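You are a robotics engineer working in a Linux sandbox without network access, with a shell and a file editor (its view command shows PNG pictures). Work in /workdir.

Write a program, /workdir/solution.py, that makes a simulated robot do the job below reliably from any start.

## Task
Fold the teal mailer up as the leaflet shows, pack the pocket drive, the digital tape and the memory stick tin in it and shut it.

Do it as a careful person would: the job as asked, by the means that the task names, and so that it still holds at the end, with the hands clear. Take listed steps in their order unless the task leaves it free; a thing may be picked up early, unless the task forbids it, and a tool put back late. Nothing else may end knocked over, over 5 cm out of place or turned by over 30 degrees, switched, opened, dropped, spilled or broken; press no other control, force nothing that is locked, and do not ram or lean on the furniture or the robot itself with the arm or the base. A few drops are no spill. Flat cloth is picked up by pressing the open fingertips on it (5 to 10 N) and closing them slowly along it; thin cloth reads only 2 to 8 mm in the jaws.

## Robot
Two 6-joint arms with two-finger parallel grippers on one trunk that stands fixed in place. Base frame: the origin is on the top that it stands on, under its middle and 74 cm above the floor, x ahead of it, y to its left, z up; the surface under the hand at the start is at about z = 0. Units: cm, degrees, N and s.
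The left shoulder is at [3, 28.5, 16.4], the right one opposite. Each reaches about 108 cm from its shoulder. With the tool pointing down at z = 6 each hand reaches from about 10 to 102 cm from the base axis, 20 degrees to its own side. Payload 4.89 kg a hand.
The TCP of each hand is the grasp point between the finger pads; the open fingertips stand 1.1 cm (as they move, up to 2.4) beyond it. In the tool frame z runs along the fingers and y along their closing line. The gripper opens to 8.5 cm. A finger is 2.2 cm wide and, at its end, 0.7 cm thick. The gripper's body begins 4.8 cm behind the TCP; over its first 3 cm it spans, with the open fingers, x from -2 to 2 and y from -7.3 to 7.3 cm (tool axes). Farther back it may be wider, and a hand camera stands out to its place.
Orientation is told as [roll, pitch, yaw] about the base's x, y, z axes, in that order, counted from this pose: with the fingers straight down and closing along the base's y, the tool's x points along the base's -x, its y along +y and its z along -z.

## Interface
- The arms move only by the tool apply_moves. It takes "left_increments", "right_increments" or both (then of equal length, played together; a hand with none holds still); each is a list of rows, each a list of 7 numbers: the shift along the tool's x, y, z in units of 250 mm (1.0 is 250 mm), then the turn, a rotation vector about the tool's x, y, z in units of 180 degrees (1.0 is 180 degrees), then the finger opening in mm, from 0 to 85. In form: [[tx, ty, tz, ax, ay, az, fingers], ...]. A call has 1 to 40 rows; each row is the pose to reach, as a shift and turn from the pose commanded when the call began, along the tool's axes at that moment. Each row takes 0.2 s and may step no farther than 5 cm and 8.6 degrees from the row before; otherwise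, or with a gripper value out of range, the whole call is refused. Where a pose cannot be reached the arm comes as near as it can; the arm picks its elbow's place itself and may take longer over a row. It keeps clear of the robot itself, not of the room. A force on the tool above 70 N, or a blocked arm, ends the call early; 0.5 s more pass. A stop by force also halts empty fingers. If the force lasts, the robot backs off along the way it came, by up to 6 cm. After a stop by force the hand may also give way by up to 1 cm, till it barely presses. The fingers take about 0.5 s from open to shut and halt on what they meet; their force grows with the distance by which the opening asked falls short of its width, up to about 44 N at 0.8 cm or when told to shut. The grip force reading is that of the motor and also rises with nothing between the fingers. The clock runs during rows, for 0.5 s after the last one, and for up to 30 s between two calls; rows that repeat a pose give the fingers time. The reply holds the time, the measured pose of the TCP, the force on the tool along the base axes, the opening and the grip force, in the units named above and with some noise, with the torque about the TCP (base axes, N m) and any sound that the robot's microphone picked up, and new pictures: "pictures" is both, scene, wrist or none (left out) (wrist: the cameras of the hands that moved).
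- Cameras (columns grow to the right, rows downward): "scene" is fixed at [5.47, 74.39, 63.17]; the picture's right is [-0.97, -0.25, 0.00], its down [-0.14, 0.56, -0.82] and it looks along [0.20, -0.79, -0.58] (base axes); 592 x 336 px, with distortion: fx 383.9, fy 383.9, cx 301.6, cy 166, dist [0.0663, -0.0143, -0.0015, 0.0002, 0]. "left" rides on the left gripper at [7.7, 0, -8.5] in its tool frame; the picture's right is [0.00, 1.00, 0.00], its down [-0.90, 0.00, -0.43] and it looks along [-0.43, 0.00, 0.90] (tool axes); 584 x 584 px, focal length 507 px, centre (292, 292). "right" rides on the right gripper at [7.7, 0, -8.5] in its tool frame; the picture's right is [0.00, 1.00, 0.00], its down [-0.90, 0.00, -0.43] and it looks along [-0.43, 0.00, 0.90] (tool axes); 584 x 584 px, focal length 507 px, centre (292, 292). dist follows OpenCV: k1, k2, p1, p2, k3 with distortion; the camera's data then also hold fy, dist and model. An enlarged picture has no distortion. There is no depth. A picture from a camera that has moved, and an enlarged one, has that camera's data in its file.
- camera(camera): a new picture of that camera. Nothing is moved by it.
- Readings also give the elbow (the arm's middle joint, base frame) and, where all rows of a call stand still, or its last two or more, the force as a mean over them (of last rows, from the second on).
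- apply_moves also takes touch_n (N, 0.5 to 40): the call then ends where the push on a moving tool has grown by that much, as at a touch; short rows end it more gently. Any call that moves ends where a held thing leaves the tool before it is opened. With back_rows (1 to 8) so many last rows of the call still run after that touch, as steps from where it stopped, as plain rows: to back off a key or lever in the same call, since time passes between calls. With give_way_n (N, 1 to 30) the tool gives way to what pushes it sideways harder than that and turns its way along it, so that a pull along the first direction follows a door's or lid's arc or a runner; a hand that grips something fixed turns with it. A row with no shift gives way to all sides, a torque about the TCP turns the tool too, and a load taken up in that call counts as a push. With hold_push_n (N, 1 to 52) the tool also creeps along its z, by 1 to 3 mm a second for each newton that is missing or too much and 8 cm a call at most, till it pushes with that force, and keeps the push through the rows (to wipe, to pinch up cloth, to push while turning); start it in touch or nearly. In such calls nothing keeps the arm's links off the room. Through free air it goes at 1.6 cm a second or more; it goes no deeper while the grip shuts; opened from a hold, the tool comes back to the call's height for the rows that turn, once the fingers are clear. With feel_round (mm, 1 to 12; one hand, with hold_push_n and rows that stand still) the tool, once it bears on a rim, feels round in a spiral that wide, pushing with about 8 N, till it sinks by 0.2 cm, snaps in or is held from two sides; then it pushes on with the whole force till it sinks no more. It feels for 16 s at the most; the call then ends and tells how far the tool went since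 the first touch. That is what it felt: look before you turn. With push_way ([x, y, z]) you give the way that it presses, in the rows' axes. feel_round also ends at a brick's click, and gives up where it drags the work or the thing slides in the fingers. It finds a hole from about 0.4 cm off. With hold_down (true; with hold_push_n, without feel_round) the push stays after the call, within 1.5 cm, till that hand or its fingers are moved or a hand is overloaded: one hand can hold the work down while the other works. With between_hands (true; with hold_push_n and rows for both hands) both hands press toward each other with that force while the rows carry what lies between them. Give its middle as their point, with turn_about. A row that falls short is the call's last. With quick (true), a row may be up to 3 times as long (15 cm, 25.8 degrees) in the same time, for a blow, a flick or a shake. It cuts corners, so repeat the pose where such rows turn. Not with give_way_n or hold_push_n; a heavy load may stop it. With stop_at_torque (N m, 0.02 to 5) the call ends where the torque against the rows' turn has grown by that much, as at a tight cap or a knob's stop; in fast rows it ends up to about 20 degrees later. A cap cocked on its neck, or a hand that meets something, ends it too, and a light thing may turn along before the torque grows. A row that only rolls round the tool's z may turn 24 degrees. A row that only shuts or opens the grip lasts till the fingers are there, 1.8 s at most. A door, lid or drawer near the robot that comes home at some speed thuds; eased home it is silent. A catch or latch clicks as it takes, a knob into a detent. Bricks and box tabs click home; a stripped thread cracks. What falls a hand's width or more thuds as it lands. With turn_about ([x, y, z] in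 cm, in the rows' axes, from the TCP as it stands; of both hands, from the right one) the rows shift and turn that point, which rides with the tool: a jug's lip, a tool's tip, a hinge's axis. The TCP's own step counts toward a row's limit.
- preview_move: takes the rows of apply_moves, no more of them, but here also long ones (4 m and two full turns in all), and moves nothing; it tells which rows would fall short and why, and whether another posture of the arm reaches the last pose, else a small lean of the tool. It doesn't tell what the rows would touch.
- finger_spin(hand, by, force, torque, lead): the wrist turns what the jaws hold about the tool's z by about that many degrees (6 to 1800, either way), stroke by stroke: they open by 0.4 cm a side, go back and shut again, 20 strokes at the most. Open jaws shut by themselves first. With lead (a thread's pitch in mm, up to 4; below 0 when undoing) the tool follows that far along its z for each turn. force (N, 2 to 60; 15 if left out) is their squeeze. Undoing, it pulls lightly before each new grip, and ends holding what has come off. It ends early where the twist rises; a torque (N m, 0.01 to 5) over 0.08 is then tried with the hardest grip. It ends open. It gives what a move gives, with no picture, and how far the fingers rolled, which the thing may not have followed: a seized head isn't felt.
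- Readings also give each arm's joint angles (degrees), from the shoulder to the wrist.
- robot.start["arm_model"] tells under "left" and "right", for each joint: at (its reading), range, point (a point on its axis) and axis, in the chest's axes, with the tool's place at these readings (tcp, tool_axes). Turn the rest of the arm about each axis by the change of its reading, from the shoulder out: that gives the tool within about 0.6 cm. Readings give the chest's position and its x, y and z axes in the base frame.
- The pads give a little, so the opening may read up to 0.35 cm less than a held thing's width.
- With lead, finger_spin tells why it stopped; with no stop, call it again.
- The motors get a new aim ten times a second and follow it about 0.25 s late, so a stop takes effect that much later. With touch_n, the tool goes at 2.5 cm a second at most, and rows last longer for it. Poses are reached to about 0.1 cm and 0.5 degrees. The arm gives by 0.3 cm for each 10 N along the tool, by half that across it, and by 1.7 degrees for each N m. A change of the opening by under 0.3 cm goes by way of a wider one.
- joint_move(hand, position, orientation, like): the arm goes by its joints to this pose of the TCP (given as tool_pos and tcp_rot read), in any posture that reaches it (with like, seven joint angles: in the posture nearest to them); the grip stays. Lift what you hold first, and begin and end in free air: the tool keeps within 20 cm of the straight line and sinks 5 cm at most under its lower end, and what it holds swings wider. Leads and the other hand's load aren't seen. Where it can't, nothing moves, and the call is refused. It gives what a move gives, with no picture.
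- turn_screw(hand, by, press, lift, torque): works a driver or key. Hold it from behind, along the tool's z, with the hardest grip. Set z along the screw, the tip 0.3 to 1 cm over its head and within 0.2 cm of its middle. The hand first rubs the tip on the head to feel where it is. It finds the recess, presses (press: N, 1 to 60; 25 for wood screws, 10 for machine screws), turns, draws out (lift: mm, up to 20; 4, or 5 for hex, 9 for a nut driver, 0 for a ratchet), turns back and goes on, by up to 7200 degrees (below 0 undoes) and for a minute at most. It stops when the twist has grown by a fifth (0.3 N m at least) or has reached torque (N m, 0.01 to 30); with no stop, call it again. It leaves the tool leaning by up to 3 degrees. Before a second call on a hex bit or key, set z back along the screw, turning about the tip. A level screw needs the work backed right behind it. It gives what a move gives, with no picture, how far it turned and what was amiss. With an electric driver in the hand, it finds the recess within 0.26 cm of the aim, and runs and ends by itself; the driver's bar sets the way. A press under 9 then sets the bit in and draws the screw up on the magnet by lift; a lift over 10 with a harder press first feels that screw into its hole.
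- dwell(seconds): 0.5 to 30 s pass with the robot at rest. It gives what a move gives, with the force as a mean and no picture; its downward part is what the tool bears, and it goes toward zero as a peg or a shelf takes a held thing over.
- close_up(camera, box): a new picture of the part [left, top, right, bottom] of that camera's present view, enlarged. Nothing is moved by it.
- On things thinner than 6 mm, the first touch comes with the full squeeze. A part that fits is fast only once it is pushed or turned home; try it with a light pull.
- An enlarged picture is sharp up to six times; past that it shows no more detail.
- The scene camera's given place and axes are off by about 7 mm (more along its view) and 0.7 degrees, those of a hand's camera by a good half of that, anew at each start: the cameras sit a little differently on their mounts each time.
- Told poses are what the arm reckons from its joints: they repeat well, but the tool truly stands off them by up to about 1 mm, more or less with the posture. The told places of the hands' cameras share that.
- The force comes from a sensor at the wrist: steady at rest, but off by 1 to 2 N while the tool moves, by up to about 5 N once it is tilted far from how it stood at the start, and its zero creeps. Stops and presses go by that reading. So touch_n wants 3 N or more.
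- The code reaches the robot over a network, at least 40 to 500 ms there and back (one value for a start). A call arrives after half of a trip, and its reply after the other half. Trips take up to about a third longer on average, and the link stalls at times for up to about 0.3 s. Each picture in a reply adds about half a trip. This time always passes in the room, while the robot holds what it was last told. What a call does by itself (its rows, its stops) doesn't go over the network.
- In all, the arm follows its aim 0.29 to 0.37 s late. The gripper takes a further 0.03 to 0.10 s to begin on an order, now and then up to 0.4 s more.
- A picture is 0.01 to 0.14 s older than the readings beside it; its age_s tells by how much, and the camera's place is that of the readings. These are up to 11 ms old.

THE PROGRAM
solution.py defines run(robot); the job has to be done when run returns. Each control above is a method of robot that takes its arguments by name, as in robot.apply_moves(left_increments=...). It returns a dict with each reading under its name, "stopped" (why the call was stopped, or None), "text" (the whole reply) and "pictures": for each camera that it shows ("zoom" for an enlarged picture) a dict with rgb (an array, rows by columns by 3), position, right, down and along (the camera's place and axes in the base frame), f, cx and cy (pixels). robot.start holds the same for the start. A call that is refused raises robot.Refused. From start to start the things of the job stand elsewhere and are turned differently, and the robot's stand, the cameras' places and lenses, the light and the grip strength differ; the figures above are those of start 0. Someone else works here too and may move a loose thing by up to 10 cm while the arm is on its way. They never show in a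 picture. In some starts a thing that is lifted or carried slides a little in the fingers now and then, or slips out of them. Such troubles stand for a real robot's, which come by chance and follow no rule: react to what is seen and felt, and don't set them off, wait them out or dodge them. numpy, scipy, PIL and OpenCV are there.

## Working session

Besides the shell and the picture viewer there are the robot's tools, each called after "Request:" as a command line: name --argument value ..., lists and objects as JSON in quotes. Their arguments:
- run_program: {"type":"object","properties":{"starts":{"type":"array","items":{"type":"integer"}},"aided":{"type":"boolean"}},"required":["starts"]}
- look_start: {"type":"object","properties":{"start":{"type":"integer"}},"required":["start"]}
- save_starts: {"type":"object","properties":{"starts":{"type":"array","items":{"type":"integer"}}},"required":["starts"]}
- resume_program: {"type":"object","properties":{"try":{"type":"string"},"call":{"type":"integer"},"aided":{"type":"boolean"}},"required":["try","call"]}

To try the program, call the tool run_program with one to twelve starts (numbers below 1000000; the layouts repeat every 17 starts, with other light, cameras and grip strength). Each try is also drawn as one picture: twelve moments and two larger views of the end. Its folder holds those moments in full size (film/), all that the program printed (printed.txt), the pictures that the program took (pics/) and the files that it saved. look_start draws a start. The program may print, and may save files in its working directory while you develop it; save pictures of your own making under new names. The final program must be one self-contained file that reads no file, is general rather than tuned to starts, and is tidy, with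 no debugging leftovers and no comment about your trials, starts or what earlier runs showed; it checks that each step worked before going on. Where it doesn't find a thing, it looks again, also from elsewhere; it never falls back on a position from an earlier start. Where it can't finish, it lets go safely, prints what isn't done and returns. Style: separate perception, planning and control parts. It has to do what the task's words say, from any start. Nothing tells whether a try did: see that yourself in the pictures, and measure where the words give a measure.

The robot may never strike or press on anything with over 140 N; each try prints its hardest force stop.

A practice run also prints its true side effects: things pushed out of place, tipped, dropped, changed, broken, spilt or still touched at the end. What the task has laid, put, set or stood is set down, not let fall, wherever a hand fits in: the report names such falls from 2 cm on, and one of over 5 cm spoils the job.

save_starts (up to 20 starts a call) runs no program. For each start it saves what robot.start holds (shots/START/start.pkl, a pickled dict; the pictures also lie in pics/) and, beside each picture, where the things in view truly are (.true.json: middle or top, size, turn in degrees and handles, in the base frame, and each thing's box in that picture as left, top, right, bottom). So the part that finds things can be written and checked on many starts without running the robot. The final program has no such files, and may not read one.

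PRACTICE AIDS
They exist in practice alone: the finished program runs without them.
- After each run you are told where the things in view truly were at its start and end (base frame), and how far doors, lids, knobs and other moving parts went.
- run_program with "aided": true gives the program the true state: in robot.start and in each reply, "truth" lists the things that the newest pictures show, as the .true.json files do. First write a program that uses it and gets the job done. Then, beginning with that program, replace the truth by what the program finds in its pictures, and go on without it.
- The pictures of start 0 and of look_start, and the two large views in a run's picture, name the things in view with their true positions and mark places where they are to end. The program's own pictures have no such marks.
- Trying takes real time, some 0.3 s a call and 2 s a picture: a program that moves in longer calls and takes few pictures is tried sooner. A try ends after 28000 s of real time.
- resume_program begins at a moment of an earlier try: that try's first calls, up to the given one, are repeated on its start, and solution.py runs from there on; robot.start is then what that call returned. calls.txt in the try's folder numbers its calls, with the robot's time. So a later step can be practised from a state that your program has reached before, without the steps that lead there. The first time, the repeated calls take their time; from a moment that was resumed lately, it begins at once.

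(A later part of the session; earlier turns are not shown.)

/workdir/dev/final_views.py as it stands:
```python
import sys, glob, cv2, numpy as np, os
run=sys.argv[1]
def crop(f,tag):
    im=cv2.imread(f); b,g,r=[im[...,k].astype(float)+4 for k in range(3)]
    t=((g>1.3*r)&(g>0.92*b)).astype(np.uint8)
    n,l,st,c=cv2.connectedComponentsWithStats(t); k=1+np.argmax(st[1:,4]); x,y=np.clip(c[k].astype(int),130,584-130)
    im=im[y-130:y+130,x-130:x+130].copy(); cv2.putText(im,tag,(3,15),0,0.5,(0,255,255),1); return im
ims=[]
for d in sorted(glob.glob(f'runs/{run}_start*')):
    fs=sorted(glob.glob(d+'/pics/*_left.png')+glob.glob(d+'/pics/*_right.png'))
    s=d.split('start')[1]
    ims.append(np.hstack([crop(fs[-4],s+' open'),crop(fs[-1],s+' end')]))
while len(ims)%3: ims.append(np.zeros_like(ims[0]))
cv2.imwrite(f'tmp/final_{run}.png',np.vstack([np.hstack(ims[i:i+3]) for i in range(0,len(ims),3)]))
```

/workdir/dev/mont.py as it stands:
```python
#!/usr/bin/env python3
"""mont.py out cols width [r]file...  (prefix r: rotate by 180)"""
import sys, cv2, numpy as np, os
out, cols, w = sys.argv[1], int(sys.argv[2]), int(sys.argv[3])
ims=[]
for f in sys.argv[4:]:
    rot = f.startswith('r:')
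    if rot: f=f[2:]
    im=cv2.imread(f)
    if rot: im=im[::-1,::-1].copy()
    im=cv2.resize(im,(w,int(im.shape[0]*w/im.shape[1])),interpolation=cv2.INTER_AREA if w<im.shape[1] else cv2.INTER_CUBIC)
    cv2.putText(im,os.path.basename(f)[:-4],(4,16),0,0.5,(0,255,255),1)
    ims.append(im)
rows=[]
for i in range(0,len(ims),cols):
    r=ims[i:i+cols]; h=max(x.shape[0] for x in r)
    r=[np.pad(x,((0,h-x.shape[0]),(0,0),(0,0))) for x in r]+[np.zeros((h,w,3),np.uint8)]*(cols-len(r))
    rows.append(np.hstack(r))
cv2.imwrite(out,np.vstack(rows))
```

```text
truly, at the start (base frame, cm): teal mailer middle [16.9, -8.0, 0.2], turned -102.0 degrees; pocket drive middle [9.9, 25.3, 1.3], turned -93.0 degrees; teal mailer inside top [17.3, -8.1, 0.3], turned -102.0 degrees; digital tape middle [18.5, 24.9, 1.3], turned -93.0 degrees; memory stick tin middle [26.9, 24.5, 1.4], turned -93.0 degrees; teal mailer left lid wing middle [38.1, -0.8, 0.2], turned to 0.0 degrees (shut 90.0, open 0.0); leaflet middle [61.7, -14.9, 13.3], turned -92.0 degrees; teal mailer left back ear middle [28.8, 2.1, 0.2], turned to 0.0 degrees (shut 90.0, open 0.0); teal mailer tuck flap middle [44.7, -13.8, 0.2], turned to -0.0 degrees (shut 90.0, open 0.0); teal mailer lid middle [35.7, -11.9, 0.2], turned to -0.0 degrees (shut 90.0, open 0.0); orange t-shirt middle [48.0, 38.9, 4.0], its own corners (two of the hem, then the upper outer ends) [[47.6, 30.8, 0.7], [45.7, 38.4, 0.6], [57.8, 40.5, 0.6], [40.7, 32.8, 0.8]], the middle of its top edge [53.3, 48.1, 0.7], 17% lying open; teal mailer back wall middle [26.4, -10.0, 0.2], turned to -0.0 degrees (shut 90.0, open 0.0); shirt basket middle [49.0, 38.0, 3.0], turned -90.0 degrees; teal mailer left inner wall middle [21.2, 12.7, 0.2], turned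 to 0.0 degrees (shut 90.0, open 0.0); teal mailer left wall top middle [20.4, 8.9, 0.2], turned to 0.0 degrees (shut 90.0, open 0.0); teal mailer left outer wall middle [19.6, 5.1, 0.2], turned to 0.0 degrees (shut 90.0, open 0.0)
truly, at the end (base frame, cm): teal mailer right wall top middle [25.9, -21.5, 7.3], turned to 86.8 degrees (shut 90.0, open 0.0); teal mailer left wall top middle [25.9, -2.4, 7.3], turned to 87.0 degrees (shut 90.0, open 0.0); teal mailer lid middle [25.9, -11.9, 7.0], turned to 91.1 degrees (shut 90.0, open 0.0); teal mailer right lid wing middle [26.0, -20.4, 4.4], turned to 94.5 degrees (shut 90.0, open 0.0); teal mailer right outer wall middle [25.9, -21.8, 3.7], turned to 89.6 degrees (shut 90.0, open 0.0); teal mailer right inner wall middle [25.9, -21.1, 3.8], turned to 92.7 degrees (shut 90.0, open 0.0); teal mailer left lid wing middle [26.0, -3.4, 4.4], turned to 93.4 degrees (shut 90.0, open 0.0); teal mailer left outer wall middle [25.9, -2.1, 3.7], turned to 89.6 degrees (shut 90.0, open 0.0); teal mailer left inner wall middle [25.9, -2.8, 3.8], turned to 92.5 degrees (shut 90.0, open 0.0); teal mailer back wall middle [32.0, -11.9, 3.7], turned to 91.1 degrees (shut 90.0, open 0.0); teal mailer front wall middle [19.7, -11.9, 3.7], turned to 89.2 degrees (shut 90.0, open 0.0); teal mailer tuck flap middle [20.0, -11.9, 3.6], turned to 88.5 degrees (shut 90.0, open 0.0)
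truly, parts that move: teal mailer left lid wing turns from 90 (shut) to 0 (open) degrees: 0 at the start, 0 to 161.2 on the way, 93.4 at the end; teal mailer left back ear turns from 90 (shut) to 0 (open) degrees: 0 at the start, -46.1 to 143.5 on the way, 89.6 at the end; teal mailer tuck flap turns from 90 (shut) to 0 (open) degrees: -0 at the start, -0 to 115.4 on the way, 88.5 at the end; teal mailer lid turns from 90 (shut) to 0 (open) degrees: -0 at the start, -3.6 to 91.1 on the way, 91.1 at the end; teal mailer back wall turns from 90 (shut) to 0 (open) degrees: -0 at the start, -0.2 to 153 on the way, 91.1 at the end; teal mailer left inner wall turns from 90 (shut) to 0 (open) degrees: 0 at the start, -0.4 to 137.5 on the way, 92.5 at the end; teal mailer left wall top turns from 90 (shut) to 0 (open) degrees: 0 at the start, -0.7 to 92.1 on the way, 87 at the end; teal mailer left outer wall turns from 90 (shut) to 0 (open) degrees: 0 at the start, 0 to 90.5 on the way, 89.6 at the end
The mailer is packed and shut.

start 117: the program ran to its end; ended at 747 s after 318 calls; force stops 0; side effects: none; picture: runs/048_start117/film.png
truly, at the start (base frame, cm): teal mailer middle [21.2, -12.9, 0.2], turned -57.0 degrees; pocket drive middle [8.0, 27.3, 1.3], turned -88.0 degrees; teal mailer inside top [21.5, -12.7, 0.3], turned -57.0 degrees; digital tape middle [16.6, 27.6, 1.3], turned -88.0 degrees; memory stick tin middle [25.0, 27.9, 1.4], turned -88.0 degrees; teal mailer tuck flap middle [45.0, 2.6, 0.2], turned to -0.0 degrees (shut 90.0, open 0.0); leaflet middle [62.0, -12.5, 13.3], turned -91.0 degrees; teal mailer lid middle [37.3, -2.4, 0.2], turned to -0.0 degrees (shut 90.0, open 0.0); teal mailer right lid wing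 middle [43.5, -11.9, 0.2], turned to 0.0 degrees (shut 90.0, open 0.0); teal mailer left lid wing middle [31.1, 7.1, 0.2], turned to 0.0 degrees (shut 90.0, open 0.0); teal mailer back wall middle [29.3, -7.6, 0.2], turned to -0.0 degrees (shut 90.0, open 0.0); teal mailer right back ear middle [35.9, -18.0, 0.2], turned to 0.0 degrees (shut 90.0, open 0.0); teal mailer left back ear middle [22.5, 2.6, 0.2], turned to 0.0 degrees (shut 90.0, open 0.0); teal mailer right outer wall middle [28.5, -24.2, 0.2], turned to 0.0 degrees (shut 90.0, open 0.0); orange t-shirt middle [48.0, 38.9, 4.0], its own corners (two of the hem, then the upper outer ends) [[47.6, 30.8, 0.7], [45.7, 38.4, 0.6], [57.8, 40.5, 0.6], [40.7, 32.8, 0.8]], the middle of its top edge [53.3, 48.1, 0.7], 17% lying open; teal mailer left outer wall middle [13.9, -1.7, 0.2], turned to 0.0 degrees (shut 90.0, open 0.0)
truly, at the end (base frame, cm): teal mailer right wall top middle [25.9, -21.5, 7.3], turned to 84.0 degrees (shut 90.0, open 0.0); teal mailer left wall top middle [25.8, -2.4, 7.3], turned to 89.5 degrees (shut 90.0, open 0.0); teal mailer lid middle [25.9, -12.0, 7.0], turned to 91.1 degrees (shut 90.0, open 0.0); teal mailer right lid wing middle [26.0, -20.6, 4.4], turned to 91.5 degrees (shut 90.0, open 0.0); teal mailer right outer wall middle [25.9, -21.8, 3.7], turned to 89.6 degrees (shut 90.0, open 0.0); teal mailer right inner wall middle [25.9, -21.1, 3.8], turned to 95.4 degrees (shut 90.0, open 0.0); teal mailer left lid wing middle [25.9, -3.3, 4.4], turned to 91.7 degrees (shut 90.0, open 0.0); teal mailer left outer wall middle [25.8, -2.1, 3.7], turned to 89.6 degrees (shut 90.0, open 0.0); teal mailer left inner wall middle [25.8, -2.8, 3.8], turned to 89.9 degrees (shut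 90.0, open 0.0); teal mailer back wall middle [32.0, -11.9, 3.7], turned to 91.1 degrees (shut 90.0, open 0.0); teal mailer front wall middle [19.7, -12.0, 3.7], turned to 89.2 degrees (shut 90.0, open 0.0); teal mailer tuck flap middle [20.0, -12.0, 3.6], turned to 88.5 degrees (shut 90.0, open 0.0)
truly, parts that move: teal mailer tuck flap turns from 90 (shut) to 0 (open) degrees: -0 at the start, -0 to 115.4 on the way, 88.5 at the end; teal mailer lid turns from 90 (shut) to 0 (open) degrees: -0 at the start, -3.2 to 91.1 on the way, 91.1 at the end; teal mailer right lid wing turns from 90 (shut) to 0 (open) degrees: 0 at the start, 0 to 159.4 on the way, 91.5 at the end; teal mailer left lid wing turns from 90 (shut) to 0 (open) degrees: 0 at the start, 0 to 159.9 on the way, 91.7 at the end; teal mailer back wall turns from 90 (shut) to 0 (open) degrees: -0 at the start, -0.2 to 151.4 on the way, 91.1 at the end; teal mailer right back ear turns from 90 (shut) to 0 (open) degrees: 0 at the start, -40.1 to 143.5 on the way, 89.6 at the end; teal mailer left back ear turns from 90 (shut) to 0 (open) degrees: 0 at the start, -40.1 to 140.9 on the way, 89.6 at the end; teal mailer right outer wall turns from 90 (shut) to 0 (open) degrees: 0 at the start, -0.2 to 90.4 on the way, 89.6 at the end
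The mailer is packed and shut.

start 217: the program ran to its end; ended at 873 s after 335 calls; force stops 0; side effects: none; picture: runs/048_start217/film.png
truly, at the start (base frame, cm): teal mailer middle [17.7, 6.3, 0.2], turned 133.0 degrees; pocket drive middle [53.3, -15.2, 1.3], turned 125.0 degrees; teal mailer inside top [17.4, 6.0, 0.3], turned 133.0 degrees; digital tape middle [46.3, -20.2, 1.3], turned 125.0 degrees; memory stick tin middle [39.5, -25.0, 1.4], turned 125.0 degrees; orange t-shirt middle [30.7, -48.3, 3.9], its own corners (two of the hem, then the upper outer ends) [[24.8, -42.5, 0.7], [31.8, -46.2, 0.6], [25.5, -56.7, 0.6], [30.8, -38.7, 0.8]], the middle of its top edge [34.3, -58.2, 0.7], 17% lying open; shirt basket middle [29.4, -48.4, 3.0], turned 140.0 degrees; outgoing tray middle [46.3, -20.2, 0.5], turned 125.0 degrees; teal mailer left front ear middle [33.0, 3.8, 0.2], turned to -0.0 degrees (shut 90.0, open 0.0); teal mailer left inner wall middle [32.0, -9.2, 0.2], turned to 0.0 degrees (shut 90.0, open 0.0); teal mailer left wall top middle [29.4, -6.4, 0.2], turned to 0.0 degrees (shut 90.0, open 0.0)
truly, at the end (base frame, cm): teal mailer left wall top middle [30.8, 16.8, 7.3], turned to 89.4 degrees (shut 90.0, open 0.0); teal mailer right wall top middle [30.5, -2.3, 7.3], turned to 86.1 degrees (shut 90.0, open 0.0); teal mailer left lid wing middle [30.8, 15.9, 4.4], turned to 92.3 degrees (shut 90.0, open 0.0); teal mailer right lid wing middle [30.6, -1.2, 4.4], turned to 94.4 degrees (shut 90.0, open 0.0); teal mailer left outer wall middle [30.8, 17.1, 3.7], turned to 89.6 degrees (shut 90.0, open 0.0); teal mailer right outer wall middle [30.5, -2.6, 3.7], turned to 89.6 degrees (shut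 90.0, open 0.0); teal mailer left inner wall middle [30.8, 16.4, 3.8], turned to 90.0 degrees (shut 90.0, open 0.0); teal mailer right inner wall middle [30.5, -1.9, 3.8], turned to 93.3 degrees (shut 90.0, open 0.0); teal mailer lid middle [30.7, 7.3, 7.0], turned to 90.9 degrees (shut 90.0, open 0.0)
truly, parts that move: teal mailer left front ear turns from 90 (shut) to 0 (open) degrees: -0 at the start, -52.7 to 161.2 on the way, 89.5 at the end; teal mailer left inner wall turns from 90 (shut) to 0 (open) degrees: 0 at the start, -0.2 to 135.9 on the way, 90 at the end; teal mailer left wall top turns from 90 (shut) to 0 (open) degrees: 0 at the start, -0.6 to 92.2 on the way, 89.4 at the end; teal mailer front wall turns from 90 (shut) to 0 (open) degrees: 0 at the start, 0 to 155.2 on the way, 89.2 at the end; teal mailer left back ear turns from 90 (shut) to 0 (open) degrees: 0 at the start, -39.6 to 142.8 on the way, 89.6 at the end; teal mailer right front ear turns from 90 (shut) to 0 (open) degrees: -0 at the start, -52.7 to 150.8 on the way, 89.5 at the end; teal mailer left outer wall turns from 90 (shut) to 0 (open) degrees: 0 at the start, 0 to 90.4 on the way, 89.6 at the end; teal mailer left lid wing turns from 90 (shut) to 0 (open) degrees: 0 at the start, 0 to 159.8 on the way, 92.3 at the end
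Trying to pack the digital tape: the fingers came down on something.
The mailer is packed and shut.

start 1003: the program ran to its end; ended at 722 s after 300 calls; force stops 0; side effects: none; picture: runs/048_start1003/film.png
truly, at the start (base frame, cm): teal mailer middle [21.9, 10.4, 0.2], turned 161.0 degrees; pocket drive middle [56.3, -11.6, 1.3], turned 145.0 degrees; teal mailer inside top [21.8, 10.0, 0.3], turned 161.0 degrees; digital tape middle [51.3, -18.6, 1.3], turned 145.0 degrees; memory stick tin middle [46.5, -25.5, 1.4], turned 145.0 degrees; outgoing tray middle [51.3, -18.6, 0.5], turned 145.0 degrees; teal mailer left inner wall middle [41.9, 3.5, 0.2], turned to 0.0 degrees (shut 90.0, open 0.0); teal mailer left wall top middle [38.3, 4.7, 0.2], turned to 0.0 degrees (shut 90.0, open 0.0); teal mailer left front ear middle [36.7, 15.4, 0.2], turned to -0.0 degrees (shut 90.0, open 0.0); teal mailer left outer wall middle [34.6, 6.0, 0.2], turned to 0.0 degrees (shut 90.0, open 0.0); orange t-shirt middle [36.0, -47.3, 4.0], its own corners (two of the hem, then the upper outer ends) [[30.6, -41.3, 0.7], [37.2, -45.4, 0.6], [30.2, -55.4, 0.6], [36.9, -37.8, 0.8]], the middle of its top edge [38.7, -57.5, 0.7], 17% lying open; shirt basket middle [34.6, -47.4, 3.0], turned 135.0 degrees; teal mailer left back ear middle [30.4, -2.6, 0.2], turned to 0.0 degrees (shut 90.0, open 0.0); teal mailer front wall middle [25.1, 19.6, 0.2], turned to 0.0 degrees (shut 90.0, open 0.0); teal mailer left lid wing middle [26.3, -11.5, 0.2], turned to 0.0 degrees (shut 90.0, open 0.0)
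truly, at the end (base frame, cm): teal mailer left wall top middle [33.0, 18.4, 7.3], turned to 89.4 degrees (shut 90.0, open 0.0); teal mailer right wall top middle [34.6, -0.5, 7.3], turned to 87.4 degrees (shut 90.0, open 0.0); teal mailer left lid wing middle [33.1, 17.5, 4.4], turned to 92.3 degrees (shut 90.0, open 0.0); teal mailer left outer wall middle [32.9, 18.8, 3.7], turned to 89.6 degrees (shut 90.0, open 0.0); teal mailer left inner wall middle [33.0, 18.0, 3.8], turned to 90.1 degrees (shut 90.0, open 0.0); teal mailer lid middle [33.8, 8.9, 7.0], turned to 91.1 degrees (shut 90.0, open 0.0); teal mailer right lid wing middle [34.6, 0.5, 4.4], turned to 94.3 degrees (shut 90.0, open 0.0); teal mailer right outer wall middle [34.6, -0.9, 3.7], turned to 89.6 degrees (shut 90.0, open 0.0); teal mailer right inner wall middle [34.6, -0.2, 3.8], turned to 92.0 degrees (shut 90.0, open 0.0); teal mailer back wall middle [39.8, 9.5, 3.7], turned to 91.1 degrees (shut 90.0, open 0.0)
truly, parts that move: teal mailer left inner wall turns from 90 (shut) to 0 (open) degrees: 0 at the start, -0.2 to 136.1 on the way, 90.1 at the end; teal mailer left wall top turns from 90 (shut) to 0 (open) degrees: 0 at the start, -0.1 to 92.5 on the way, 89.4 at the end; teal mailer left front ear turns from 90 (shut) to 0 (open) degrees: -0 at the start, -61.4 to 151.2 on the way, 89.5 at the end; teal mailer left outer wall turns from 90 (shut) to 0 (open) degrees: 0 at the start, -0.1 to 90.4 on the way, 89.6 at the end; teal mailer left back ear turns from 90 (shut) to 0 (open) degrees: 0 at the start, -43.5 to 145.2 on the way, 89.6 at the end; teal mailer front wall turns from 90 (shut) to 0 (open) degrees: 0 at the start, 0 to 157.7 on the way, 89.2 at the end; teal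 mailer left lid wing turns from 90 (shut) to 0 (open) degrees: 0 at the start, 0 to 160.8 on the way, 92.3 at the end; teal mailer lid turns from 90 (shut) to 0 (open) degrees: -0 at the start, -3.7 to 91.1 on the way, 91.1 at the end
The mailer is packed and shut.

start 1005: the program ran to its end; ended at 766 s after 309 calls; force stops 0; side effects: none; picture: runs/048_start1005/film.png
truly, at the start (base frame, cm): teal mailer middle [28.4, 5.2, 0.2], turned 122.0 degrees; pocket drive middle [58.5, -13.4, 1.3], turned 133.0 degrees; teal mailer inside top [28.1, 5.0, 0.3], turned 122.0 degrees; digital tape middle [52.3, -19.3, 1.3], turned 133.0 degrees; memory stick tin middle [46.2, -25.1, 1.4], turned 133.0 degrees; teal mailer left front ear middle [43.0, 0.0, 0.2], turned to -0.0 degrees (shut 90.0, open 0.0); teal mailer front wall middle [36.6, 10.4, 0.2], turned to 0.0 degrees (shut 90.0, open 0.0); outgoing tray middle [52.3, -19.3, 0.5], turned 133.0 degrees; teal mailer left outer wall middle [35.5, -6.1, 0.2], turned to 0.0 degrees (shut 90.0, open 0.0); orange t-shirt middle [36.0, -47.3, 4.0], its own corners (two of the hem, then the upper outer ends) [[30.6, -41.3, 0.7], [37.2, -45.4, 0.6], [30.2, -55.4, 0.6], [36.9, -37.8, 0.8]], the middle of its top edge [38.7, -57.5, 0.7], 17% lying open; teal mailer right front ear middle [30.0, 20.7, 0.2], turned to -0.0 degrees (shut 90.0, open 0.0); teal mailer left inner wall middle [39.7, -12.6, 0.2], turned to 0.0 degrees (shut 90.0, open 0.0); shirt basket middle [34.6, -47.4, 3.0], turned 135.0 degrees; teal mailer right outer wall middle [21.3, 16.6, 0.2], turned to 0.0 degrees (shut 90.0, open 0.0); teal mailer left back ear middle [26.8, -10.2, 0.2], turned to 0.0 degrees (shut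 90.0, open 0.0)
truly, at the end (base frame, cm): teal mailer right wall top middle [34.8, -3.1, 7.3], turned to 87.3 degrees (shut 90.0, open 0.0); teal mailer left wall top middle [32.8, 15.8, 7.3], turned to 88.4 degrees (shut 90.0, open 0.0); teal mailer right lid wing middle [34.7, -2.2, 4.4], turned to 92.2 degrees (shut 90.0, open 0.0); teal mailer left lid wing middle [33.0, 15.0, 4.4], turned to 90.0 degrees (shut 90.0, open 0.0); teal mailer right outer wall middle [34.8, -3.4, 3.7], turned to 89.6 degrees (shut 90.0, open 0.0); teal mailer right inner wall middle [34.7, -2.7, 3.8], turned to 92.1 degrees (shut 90.0, open 0.0); teal mailer left outer wall middle [32.8, 16.2, 3.7], turned to 89.6 degrees (shut 90.0, open 0.0); teal mailer left inner wall middle [32.9, 15.5, 3.8], turned to 91.0 degrees (shut 90.0, open 0.0); teal mailer lid middle [33.8, 6.4, 7.1], turned to 90.6 degrees (shut 90.0, open 0.0)
truly, parts that move: teal mailer left front ear turns from 90 (shut) to 0 (open) degrees: -0 at the start, -47.3 to 150.8 on the way, 89.5 at the end; teal mailer front wall turns from 90 (shut) to 0 (open) degrees: 0 at the start, 0 to 153.7 on the way, 89.2 at the end; teal mailer left outer wall turns from 90 (shut) to 0 (open) degrees: 0 at the start, -0.1 to 90.4 on the way, 89.6 at the end; teal mailer right front ear turns from 90 (shut) to 0 (open) degrees: -0 at the start, -47.3 to 156.8 on the way, 89.5 at the end; teal mailer left inner wall turns from 90 (shut) to 0 (open) degrees: 0 at the start, -0.1 to 134.1 on the way, 91 at the end; teal mailer right outer wall turns from 90 (shut) to 0 (open) degrees: 0 at the start, -0.1 to 90.4 on the way, 89.6 at the end; teal mailer left back ear turns from 90 (shut) to 0 (open) degrees: 0 at the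 start, -43.2 to 142.7 on the way, 89.6 at the end; teal mailer left lid wing turns from 90 (shut) to 0 (open) degrees: 0 at the start, 0 to 156.5 on the way, 90 at the end
The mailer is packed and shut.

start 1009: the program ran to its end; ended at 852 s after 336 calls; force stops 2, the hardest at 70 N; side effects: none; picture: runs/048_start1009/film.png
truly, at the start (base frame, cm): teal mailer middle [23.3, 9.5, 0.2], turned 139.0 degrees; pocket drive middle [57.3, -11.9, 1.3], turned 128.0 degrees; teal mailer inside top [23.1, 9.2, 0.3], turned 139.0 degrees; digital tape middle [50.5, -17.2, 1.3], turned 128.0 degrees; memory stick tin middle [44.0, -22.5, 1.4], turned 128.0 degrees; outgoing tray middle [50.5, -17.2, 0.5], turned 128.0 degrees; orange t-shirt middle [36.0, -47.3, 4.0], its own corners (two of the hem, then the upper outer ends) [[30.6, -41.3, 0.7], [37.2, -45.4, 0.6], [30.2, -55.4, 0.6], [36.9, -37.8, 0.8]], the middle of its top edge [38.7, -57.5, 0.7], 17% lying open; teal mailer left front ear middle [38.9, 8.8, 0.2], turned to -0.0 degrees (shut 90.0, open 0.0); shirt basket middle [34.6, -47.4, 3.0], turned 135.0 degrees; teal mailer front wall middle [29.6, 16.8, 0.2], turned to 0.0 degrees (shut 90.0, open 0.0); teal mailer left wall top middle [36.5, -1.8, 0.2], turned to 0.0 degrees (shut 90.0, open 0.0); teal mailer left outer wall middle [33.5, 0.8, 0.2], turned to 0.0 degrees (shut 90.0, open 0.0); teal mailer left inner wall middle [39.4, -4.2, 0.2], turned to 0.0 degrees (shut 90.0, open 0.0)
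truly, at the end (base frame, cm): teal mailer right wall top middle [35.0, -2.0, 7.3], turned to 86.9 degrees (shut 90.0, open 0.0); teal mailer left wall top middle [33.2, 17.0, 7.3], turned to 89.4 degrees (shut 90.0, open 0.0); teal mailer left lid wing middle [33.3, 16.0, 4.5], turned to 93.0 degrees (shut 90.0, open 0.0); teal mailer right lid wing middle [35.0, -1.0, 4.5], turned to 93.2 degrees (shut 90.0, open 0.0); teal mailer left outer wall middle [33.1, 17.3, 3.7], turned to 89.6 degrees (shut 90.0, open 0.0); teal mailer right outer wall middle [35.1, -2.3, 3.7], turned to 89.6 degrees (shut 90.0, open 0.0); teal mailer right inner wall middle [35.0, -1.6, 3.8], turned to 92.5 degrees (shut 90.0, open 0.0); teal mailer left inner wall middle [33.2, 16.6, 3.8], turned to 90.0 degrees (shut 90.0, open 0.0); teal mailer lid middle [34.1, 7.5, 7.1], turned to 90.1 degrees (shut 90.0, open 0.0)
truly, parts that move: teal mailer left front ear turns from 90 (shut) to 0 (open) degrees: -0 at the start, -52.8 to 163.5 on the way, 89.6 at the end; teal mailer front wall turns from 90 (shut) to 0 (open) degrees: 0 at the start, 0 to 155.2 on the way, 89.2 at the end; teal mailer left wall top turns from 90 (shut) to 0 (open) degrees: 0 at the start, -0.9 to 92.3 on the way, 89.4 at the end; teal mailer left outer wall turns from 90 (shut) to 0 (open) degrees: 0 at the start, -0.1 to 90.4 on the way, 89.6 at the end; teal mailer left inner wall turns from 90 (shut) to 0 (open) degrees: 0 at the start, -0.1 to 133.5 on the way, 90 at the end; teal mailer left lid wing turns from 90 (shut) to 0 (open) degrees: 0 at the start, 0 to 161.5 on the way, 93 at the end; teal mailer left back ear turns from 90 (shut) to 0 (open) degrees: 0 at the start, -39 to 144 on the way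, 89.6 at the end; teal mailer right front ear turns from 90 (shut) to 0 (open) degrees: -0 at the start, -52.8 to 152.1 on the way, 89.5 at the end
Trying to fold the right side wall: the card jolted the holding hand.
The mailer is packed and shut.

start 5003: the program ran to its end; ended at 806 s after 333 calls; force stops 0; side effects: none; picture: runs/048_start5003/film.png
truly, at the start (base frame, cm): teal mailer middle [17.7, -5.7, 0.2], turned -60.0 degrees; pocket drive middle [8.1, 27.9, 1.3], turned -88.0 degrees; digital tape middle [16.7, 28.2, 1.3], turned -88.0 degrees; memory stick tin middle [25.1, 28.5, 1.4], turned -88.0 degrees; leaflet middle [62.5, -10.9, 13.3], turned -91.0 degrees; teal mailer tuck flap middle [42.2, 8.7, 0.2], turned to -0.0 degrees (shut 90.0, open 0.0); teal mailer right lid wing middle [40.1, -5.7, 0.2], turned to 0.0 degrees (shut 90.0, open 0.0); teal mailer lid middle [34.3, 4.1, 0.2], turned to -0.0 degrees (shut 90.0, open 0.0); teal mailer right back ear middle [32.2, -11.4, 0.2], turned to 0.0 degrees (shut 90.0, open 0.0); teal mailer back wall middle [26.1, -0.7, 0.2], turned to -0.0 degrees (shut 90.0, open 0.0); teal mailer left lid wing middle [28.6, 13.9, 0.2], turned to 0.0 degrees (shut 90.0, open 0.0); orange t-shirt middle [48.0, 38.9, 4.0], its own corners (two of the hem, then the upper outer ends) [[47.6, 30.8, 0.7], [45.7, 38.4, 0.6], [57.8, 40.5, 0.6], [40.7, 32.8, 0.8]], the middle of its top edge [53.3, 48.1, 0.7], 17% lying open; teal mailer left back ear middle [19.8, 9.8, 0.2], turned to 0.0 degrees (shut 90.0, open 0.0); shirt basket middle [49.0, 38.0, 3.0], turned -90.0 degrees; teal mailer left outer wall middle [10.9, 5.9, 0.2], turned to 0.0 degrees (shut 90.0, open 0.0)
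truly, at the end (base frame, cm): teal mailer right wall top middle [26.3, -21.5, 7.3], turned to 87.0 degrees (shut 90.0, open 0.0); teal mailer left wall top middle [26.3, -2.4, 7.3], turned to 89.9 degrees (shut 90.0, open 0.0); teal mailer lid middle [26.3, -12.0, 7.1], turned to 90.6 degrees (shut 90.0, open 0.0); teal mailer right lid wing middle [26.3, -20.5, 4.4], turned to 93.4 degrees (shut 90.0, open 0.0); teal mailer right outer wall middle [26.3, -21.8, 3.7], turned to 89.6 degrees (shut 90.0, open 0.0); teal mailer right inner wall middle [26.3, -21.1, 3.8], turned to 92.4 degrees (shut 90.0, open 0.0); teal mailer left lid wing middle [26.4, -3.4, 4.4], turned to 93.7 degrees (shut 90.0, open 0.0); teal mailer left outer wall middle [26.3, -2.1, 3.7], turned to 89.6 degrees (shut 90.0, open 0.0); teal mailer left inner wall middle [26.3, -2.8, 3.8], turned to 89.6 degrees (shut 90.0, open 0.0); teal mailer back wall middle [32.4, -12.0, 3.7], turned to 91.1 degrees (shut 90.0, open 0.0); teal mailer tuck flap middle [20.4, -12.0, 3.7], turned to 89.0 degrees (shut 90.0, open 0.0); teal mailer front wall middle [20.1, -12.0, 3.7], turned to 89.2 degrees (shut 90.0, open 0.0)
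truly, parts that move: teal mailer tuck flap turns from 90 (shut) to 0 (open) degrees: -0 at the start, -0 to 116.5 on the way, 89 at the end; teal mailer right lid wing turns from 90 (shut) to 0 (open) degrees: 0 at the start, 0 to 162.2 on the way, 93.4 at the end; teal mailer lid turns from 90 (shut) to 0 (open) degrees: -0 at the start, -2.1 to 90.6 on the way, 90.6 at the end; teal mailer right back ear turns from 90 (shut) to 0 (open) degrees: 0 at the start, -39.4 to 143.8 on the way, 89.6 at the end; teal mailer back wall turns from 90 (shut) to 0 (open) degrees: -0 at the start, -0.2 to 151.3 on the way, 91.1 at the end; teal mailer left lid wing turns from 90 (shut) to 0 (open) degrees: 0 at the start, 0 to 163.1 on the way, 93.7 at the end; teal mailer left back ear turns from 90 (shut) to 0 (open) degrees: 0 at the start, -39.4 to 145.7 on the way, 89.6 at the end; teal mailer left outer wall turns from 90 (shut) to 0 (open) degrees: 0 at the start, 0 to 90.4 on the way, 89.6 at the end
The mailer is packed and shut.

start 5008: the program ran to its end; ended at 836 s after 330 calls; force stops 0; side effects: none; picture: runs/048_start5008/film.png
truly, at the start (base frame, cm): teal mailer middle [19.5, -13.2, 0.2], turned -55.0 degrees; pocket drive middle [8.8, 25.8, 1.3], turned -91.0 degrees; teal mailer inside top [19.8, -13.0, 0.3], turned -55.0 degrees; digital tape middle [17.4, 25.7, 1.3], turned -91.0 degrees; memory stick tin middle [25.8, 25.6, 1.4], turned -91.0 degrees; orange t-shirt middle [48.0, 38.9, 4.0], its own corners (two of the hem, then the upper outer ends) [[47.6, 30.8, 0.7], [45.7, 38.4, 0.6], [57.8, 40.5, 0.6], [40.7, 32.8, 0.8]], the middle of its top edge [53.3, 48.1, 0.7], 17% lying open; teal mailer tuck flap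 middle [42.7, 3.2, 0.2], turned to -0.0 degrees (shut 90.0, open 0.0); leaflet middle [61.1, -14.6, 13.3], turned -93.0 degrees; shirt basket middle [49.0, 38.0, 3.0], turned -90.0 degrees; teal mailer lid middle [35.2, -2.1, 0.2], turned to -0.0 degrees (shut 90.0, open 0.0); teal mailer right lid wing middle [41.8, -11.4, 0.2], turned to 0.0 degrees (shut 90.0, open 0.0); teal mailer left lid wing middle [28.7, 7.2, 0.2], turned to 0.0 degrees (shut 90.0, open 0.0); teal mailer back wall middle [27.5, -7.6, 0.2], turned to -0.0 degrees (shut 90.0, open 0.0); teal mailer right back ear middle [34.4, -17.7, 0.2], turned to 0.0 degrees (shut 90.0, open 0.0); teal mailer left back ear middle [20.3, 2.3, 0.2], turned to 0.0 degrees (shut 90.0, open 0.0); teal mailer right outer wall middle [27.2, -24.2, 0.2], turned to 0.0 degrees (shut 90.0, open 0.0)
truly, at the end (base frame, cm): teal mailer right wall top middle [26.3, -20.0, 7.3], turned to 85.0 degrees (shut 90.0, open 0.0); teal mailer left wall top middle [26.2, -1.0, 7.3], turned to 88.8 degrees (shut 90.0, open 0.0); teal mailer right lid wing middle [26.4, -19.1, 4.4], turned to 91.9 degrees (shut 90.0, open 0.0); teal mailer lid middle [26.3, -10.5, 7.1], turned to 90.4 degrees (shut 90.0, open 0.0); teal mailer right outer wall middle [26.3, -20.3, 3.7], turned to 89.6 degrees (shut 90.0, open 0.0); teal mailer right inner wall middle [26.3, -19.6, 3.8], turned to 94.4 degrees (shut 90.0, open 0.0); teal mailer left lid wing middle [26.3, -1.8, 4.4], turned to 89.7 degrees (shut 90.0, open 0.0); teal mailer left outer wall middle [26.2, -0.6, 3.7], turned to 89.6 degrees (shut 90.0, open 0.0); teal mailer left inner wall middle [26.2, -1.3, 3.8], turned to 90.6 degrees (shut 90.0, open 0.0); teal mailer back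 wall middle [32.4, -10.5, 3.7], turned to 91.1 degrees (shut 90.0, open 0.0); teal mailer tuck flap middle [20.4, -10.5, 3.7], turned to 89.3 degrees (shut 90.0, open 0.0); teal mailer front wall middle [20.1, -10.5, 3.7], turned to 89.2 degrees (shut 90.0, open 0.0)
truly, parts that move: teal mailer tuck flap turns from 90 (shut) to 0 (open) degrees: -0 at the start, -0 to 118 on the way, 89.3 at the end; teal mailer lid turns from 90 (shut) to 0 (open) degrees: -0 at the start, -3.3 to 90.4 on the way, 90.4 at the end; teal mailer right lid wing turns from 90 (shut) to 0 (open) degrees: 0 at the start, 0 to 159.5 on the way, 91.9 at the end; teal mailer left lid wing turns from 90 (shut) to 0 (open) degrees: 0 at the start, 0 to 155.8 on the way, 89.7 at the end; teal mailer back wall turns from 90 (shut) to 0 (open) degrees: -0 at the start, -0 to 152 on the way, 91.1 at the end; teal mailer right back ear turns from 90 (shut) to 0 (open) degrees: 0 at the start, -42.2 to 146.4 on the way, 89.6 at the end; teal mailer left back ear turns from 90 (shut) to 0 (open) degrees: 0 at the start, -42.2 to 141.8 on the way, 89.6 at the end; teal mailer right outer wall turns from 90 (shut) to 0 (open) degrees: 0 at the start, -0.1 to 90.5 on the way, 89.6 at the end
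The mailer is packed and shut.

start 5010: the program ran to its end; ended at 778 s after 316 calls; force stops 0; side effects: none; picture: runs/048_start5010/film.png
truly, at the start (base frame, cm): teal mailer middle [18.6, -12.4, 0.2], turned -83.0 degrees; pocket drive middle [8.9, 25.3, 1.3], turned -82.0 degrees; teal mailer inside top [19.0, -12.3, 0.3], turned -83.0 degrees; digital tape middle [17.4, 26.5, 1.3], turned -82.0 degrees; leaflet middle [62.0, -7.8, 13.3], turned -91.0 degrees; teal mailer tuck flap middle [46.8, -8.8, 0.2], turned to -0.0 degrees (shut 90.0, open 0.0); teal mailer left lid wing middle [36.3, 1.3, 0.2], turned to 0.0 degrees (shut 90.0, open 0.0); teal mailer lid middle [37.7, -10.0, 0.2], turned to -0.0 degrees (shut 90.0, open 0.0); orange t-shirt middle [48.0, 38.9, 4.0], its own corners (two of the hem, then the upper outer ends) [[47.6, 30.8, 0.7], [45.7, 38.4, 0.6], [57.8, 40.5, 0.6], [40.7, 32.8, 0.8]], the middle of its top edge [53.3, 48.1, 0.7], 17% lying open; teal mailer left back ear middle [26.6, 1.0, 0.2], turned to 0.0 degrees (shut 90.0, open 0.0); teal mailer right lid wing middle [39.1, -21.3, 0.2], turned to 0.0 degrees (shut 90.0, open 0.0); shirt basket middle [49.0, 38.0, 3.0], turned -90.0 degrees; teal mailer back wall middle [28.2, -11.2, 0.2], turned to -0.0 degrees (shut 90.0, open 0.0); teal mailer right back ear middle [29.6, -23.3, 0.2], turned to 0.0 degrees (shut 90.0, open 0.0); teal mailer left outer wall middle [16.9, 0.9, 0.2], turned to 0.0 degrees (shut 90.0, open 0.0); teal mailer left wall top middle [16.5, 4.8, 0.2], turned to 0.0 degrees (shut 90.0, open 0.0)
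truly, at the end (base frame, cm): teal mailer right wall top middle [26.2, -21.5, 7.3], turned to 87.0 degrees (shut 90.0, open 0.0); teal mailer left wall top middle [26.3, -2.5, 7.3], turned to 87.6 degrees (shut 90.0, open 0.0); teal mailer lid middle [26.3, -12.0, 7.1], turned to 89.9 degrees (shut 90.0, open 0.0); teal mailer right lid wing middle [26.3, -20.5, 4.5], turned to 94.0 degrees (shut 90.0, open 0.0); teal mailer right outer wall middle [26.2, -21.9, 3.7], turned to 89.6 degrees (shut 90.0, open 0.0); teal mailer right inner wall middle [26.2, -21.2, 3.8], turned to 92.4 degrees (shut 90.0, open 0.0); teal mailer left lid wing middle [26.3, -3.5, 4.5], turned to 92.7 degrees (shut 90.0, open 0.0); teal mailer left outer wall middle [26.3, -2.2, 3.7], turned to 89.6 degrees (shut 90.0, open 0.0); teal mailer left inner wall middle [26.3, -2.9, 3.8], turned to 91.8 degrees (shut 90.0, open 0.0); teal mailer tuck flap middle [20.4, -12.0, 3.8], turned to 89.7 degrees (shut 90.0, open 0.0); teal mailer back wall middle [32.3, -12.0, 3.7], turned to 91.1 degrees (shut 90.0, open 0.0); teal mailer front wall middle [20.1, -12.0, 3.7], turned to 89.2 degrees (shut 90.0, open 0.0)
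truly, parts that move: teal mailer tuck flap turns from 90 (shut) to 0 (open) degrees: -0 at the start, -0 to 113.8 on the way, 89.7 at the end; teal mailer left lid wing turns from 90 (shut) to 0 (open) degrees: 0 at the start, 0 to 161.2 on the way, 92.7 at the end; teal mailer lid turns from 90 (shut) to 0 (open) degrees: -0 at the start, -3.2 to 89.9 on the way, 89.9 at the end; teal mailer left back ear turns from 90 (shut) to 0 (open) degrees: 0 at the start, -44.2 to 143.5 on the way, 89.6 at the end; teal mailer right lid wing turns from 90 (shut) to 0 (open) degrees: 0 at the start, 0 to 162.8 on the way, 94 at the end; teal mailer back wall turns from 90 (shut) to 0 (open) degrees: -0 at the start, -0 to 152.6 on the way, 91.1 at the end; teal mailer right back ear turns from 90 (shut) to 0 (open) degrees: 0 at the start, -44.2 to 144.7 on the way, 89.6 at the end; teal mailer left outer wall turns from 90 (shut) to 0 (open) degrees: 0 at the start, 0 to 90.4 on the way, 89.6 at the end
The mailer is packed and shut.
```

```bash
cd /workdir; python dev/final_views.py 048; cmp solution.py runs/048_start107/solution.py && cmp solution.py dev/solution_047.py && echo same; cat runs/04[78]_start*/printed.txt | sort | uniq -c; grep -n -i -E "stop|force" runs/048_start1009/calls.txt | head; ls runs/048_start217/pics | grep png | tail -42 | tr '\n' ' '; echo; ls runs/047_start200/pics | grep png | tail -45 | tr '\n' ' '
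```

```text
same
     24 The mailer is packed and shut.
      2 Trying to fold the right side wall: the card jolted the holding hand.
      1 Trying to pack the digital tape: the fingers came down on something.
      1 Trying to pack the memory stick tin: it is not where it was seen.
      1 Trying to pack the memory stick tin: it slipped out of the fingers.
234_right.png 237_right.png 242_left.png 243_right.png 246_right.png 253_left.png 255_left.png 261_left.png 262_right.png 266_right.png 275_left.png 276_right.png 278_left.png 279_right.png 281_left.png 282_right.png 284_left.png 285_right.png 288_left.png 289_right.png 292_right.png 298_left.png 300_left.png 307_left.png 308_right.png 311_right.png 317_left.png 319_left.png 326_left.png 327_right.png 329_left.png 338_left.png 339_right.png 341_right.png 350_left.png 351_right.png 353_left.png 360_left.png 361_right.png 363_left.png 382_left.png 383_right.png 
260_right.png 264_right.png 270_left.png 272_left.png 279_left.png 280_right.png 283_right.png 290_left.png 291_right.png 293_left.png 294_right.png 297_left.png 298_right.png 300_left.png 301_right.png 303_left.png 304_right.png 307_right.png 320_left.png 321_right.png 323_left.png 324_right.png 326_left.png 327_right.png 329_left.png 330_right.png 332_left.png 333_right.png 336_right.png 343_left.png 345_left.png 351_left.png 352_right.png 354_left.png 363_left.png 364_right.png 366_right.png 375_left.png 376_right.png 378_left.png 385_left.png 386_right.png 389_left.png 407_left.png 408_right.png 
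```

View /workdir/tmp/final_048.png

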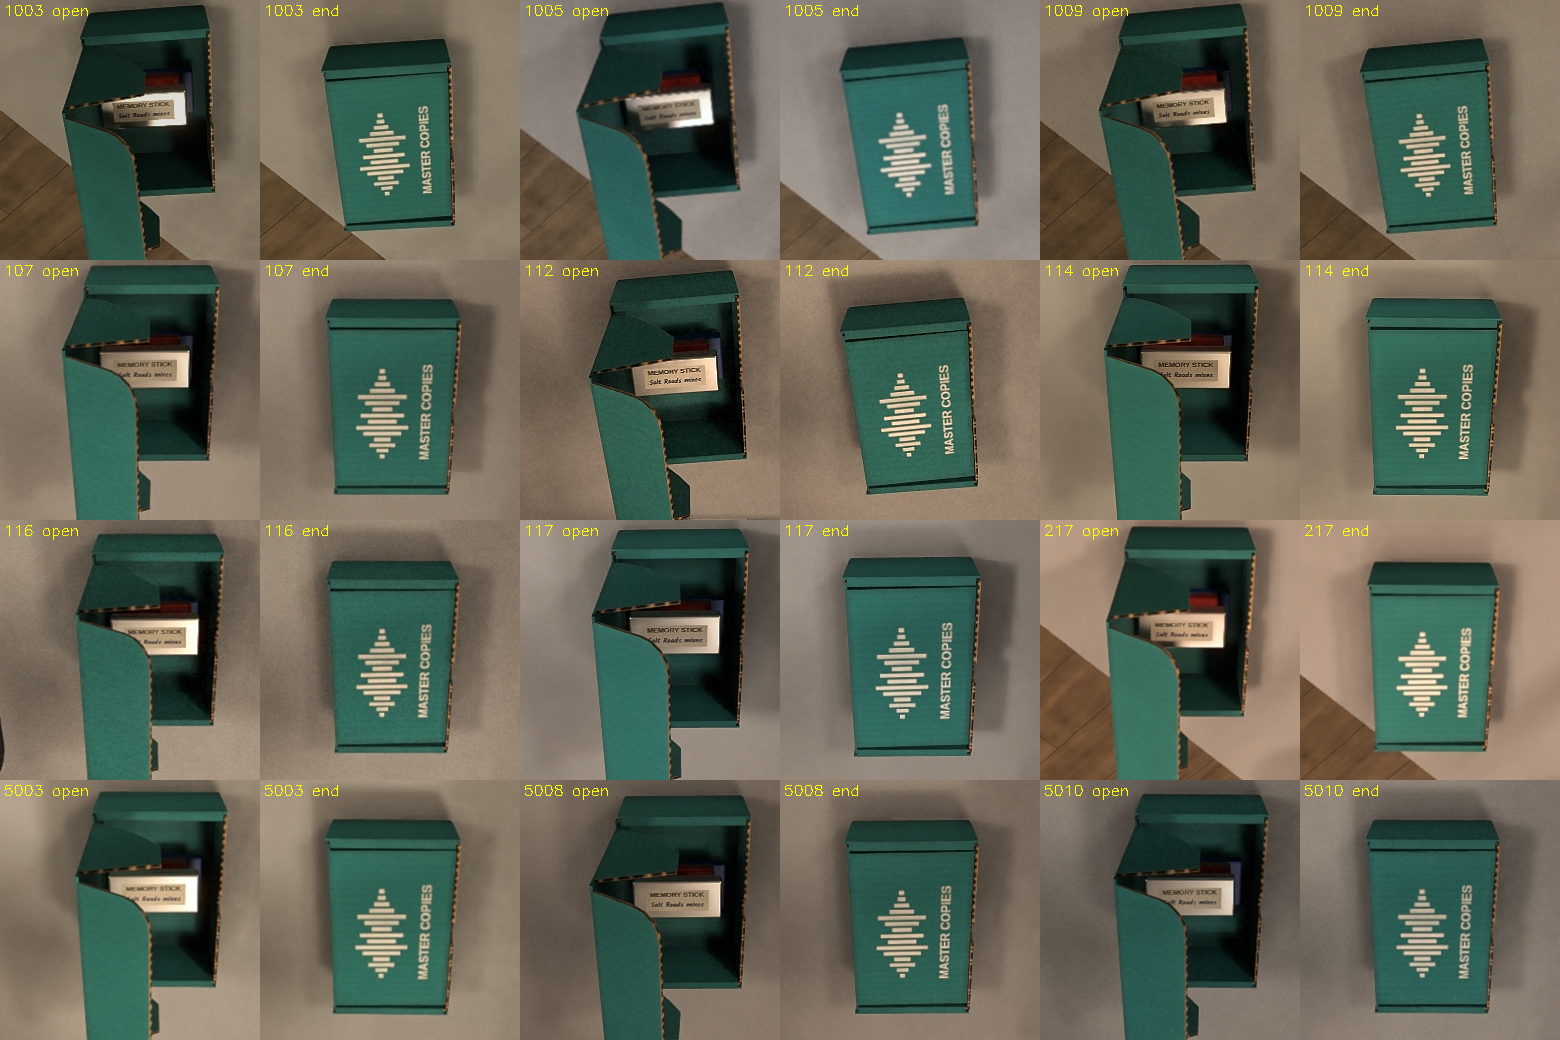

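```bash
cd /workdir && A=runs/047_start200/pics; B=runs/048_start217/pics; python dev/mont.py tmp/mishaps.png 5 310 $A/003_right.png $A/283_right.png $A/294_right.png $A/307_right.png $A/324_right.png $B/003_right.png $B/262_right.png $B/266_right.png $B/279_right.png $B/292_right.png
```

```text
(no output)
```

View /workdir/tmp/mishaps.png

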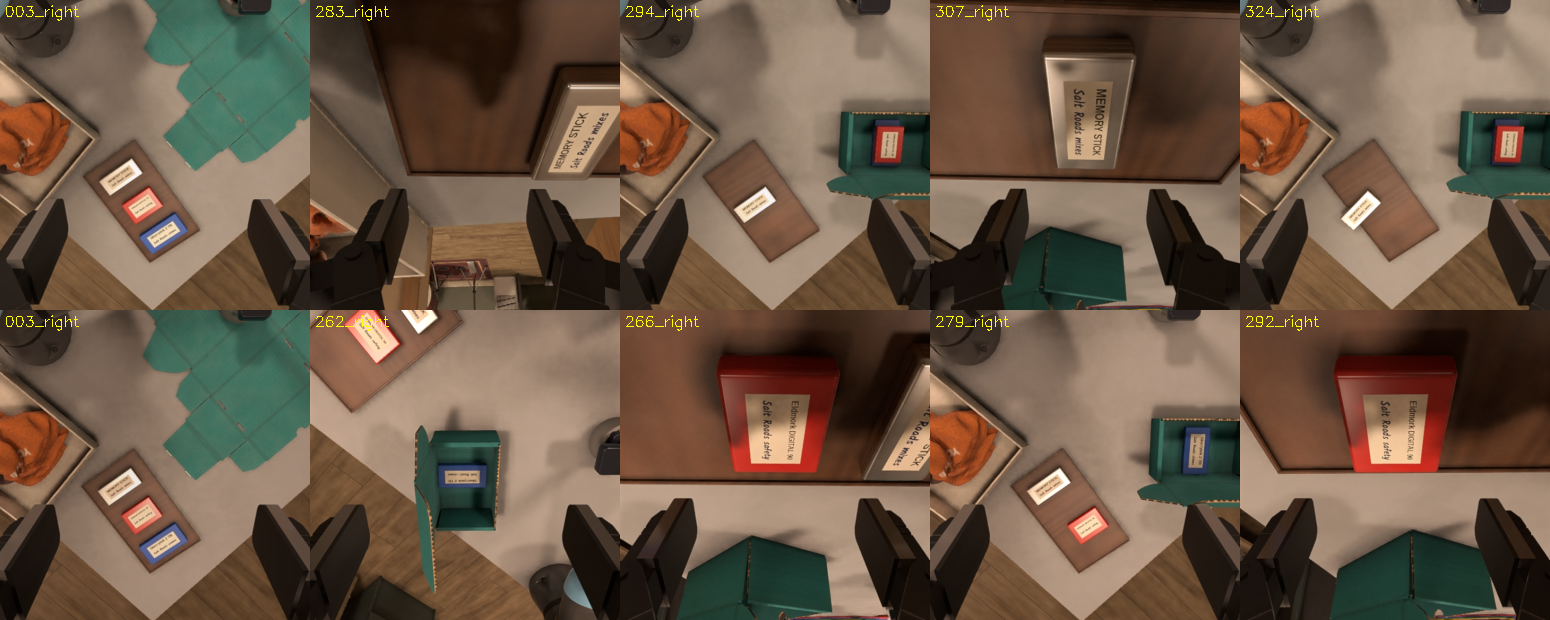

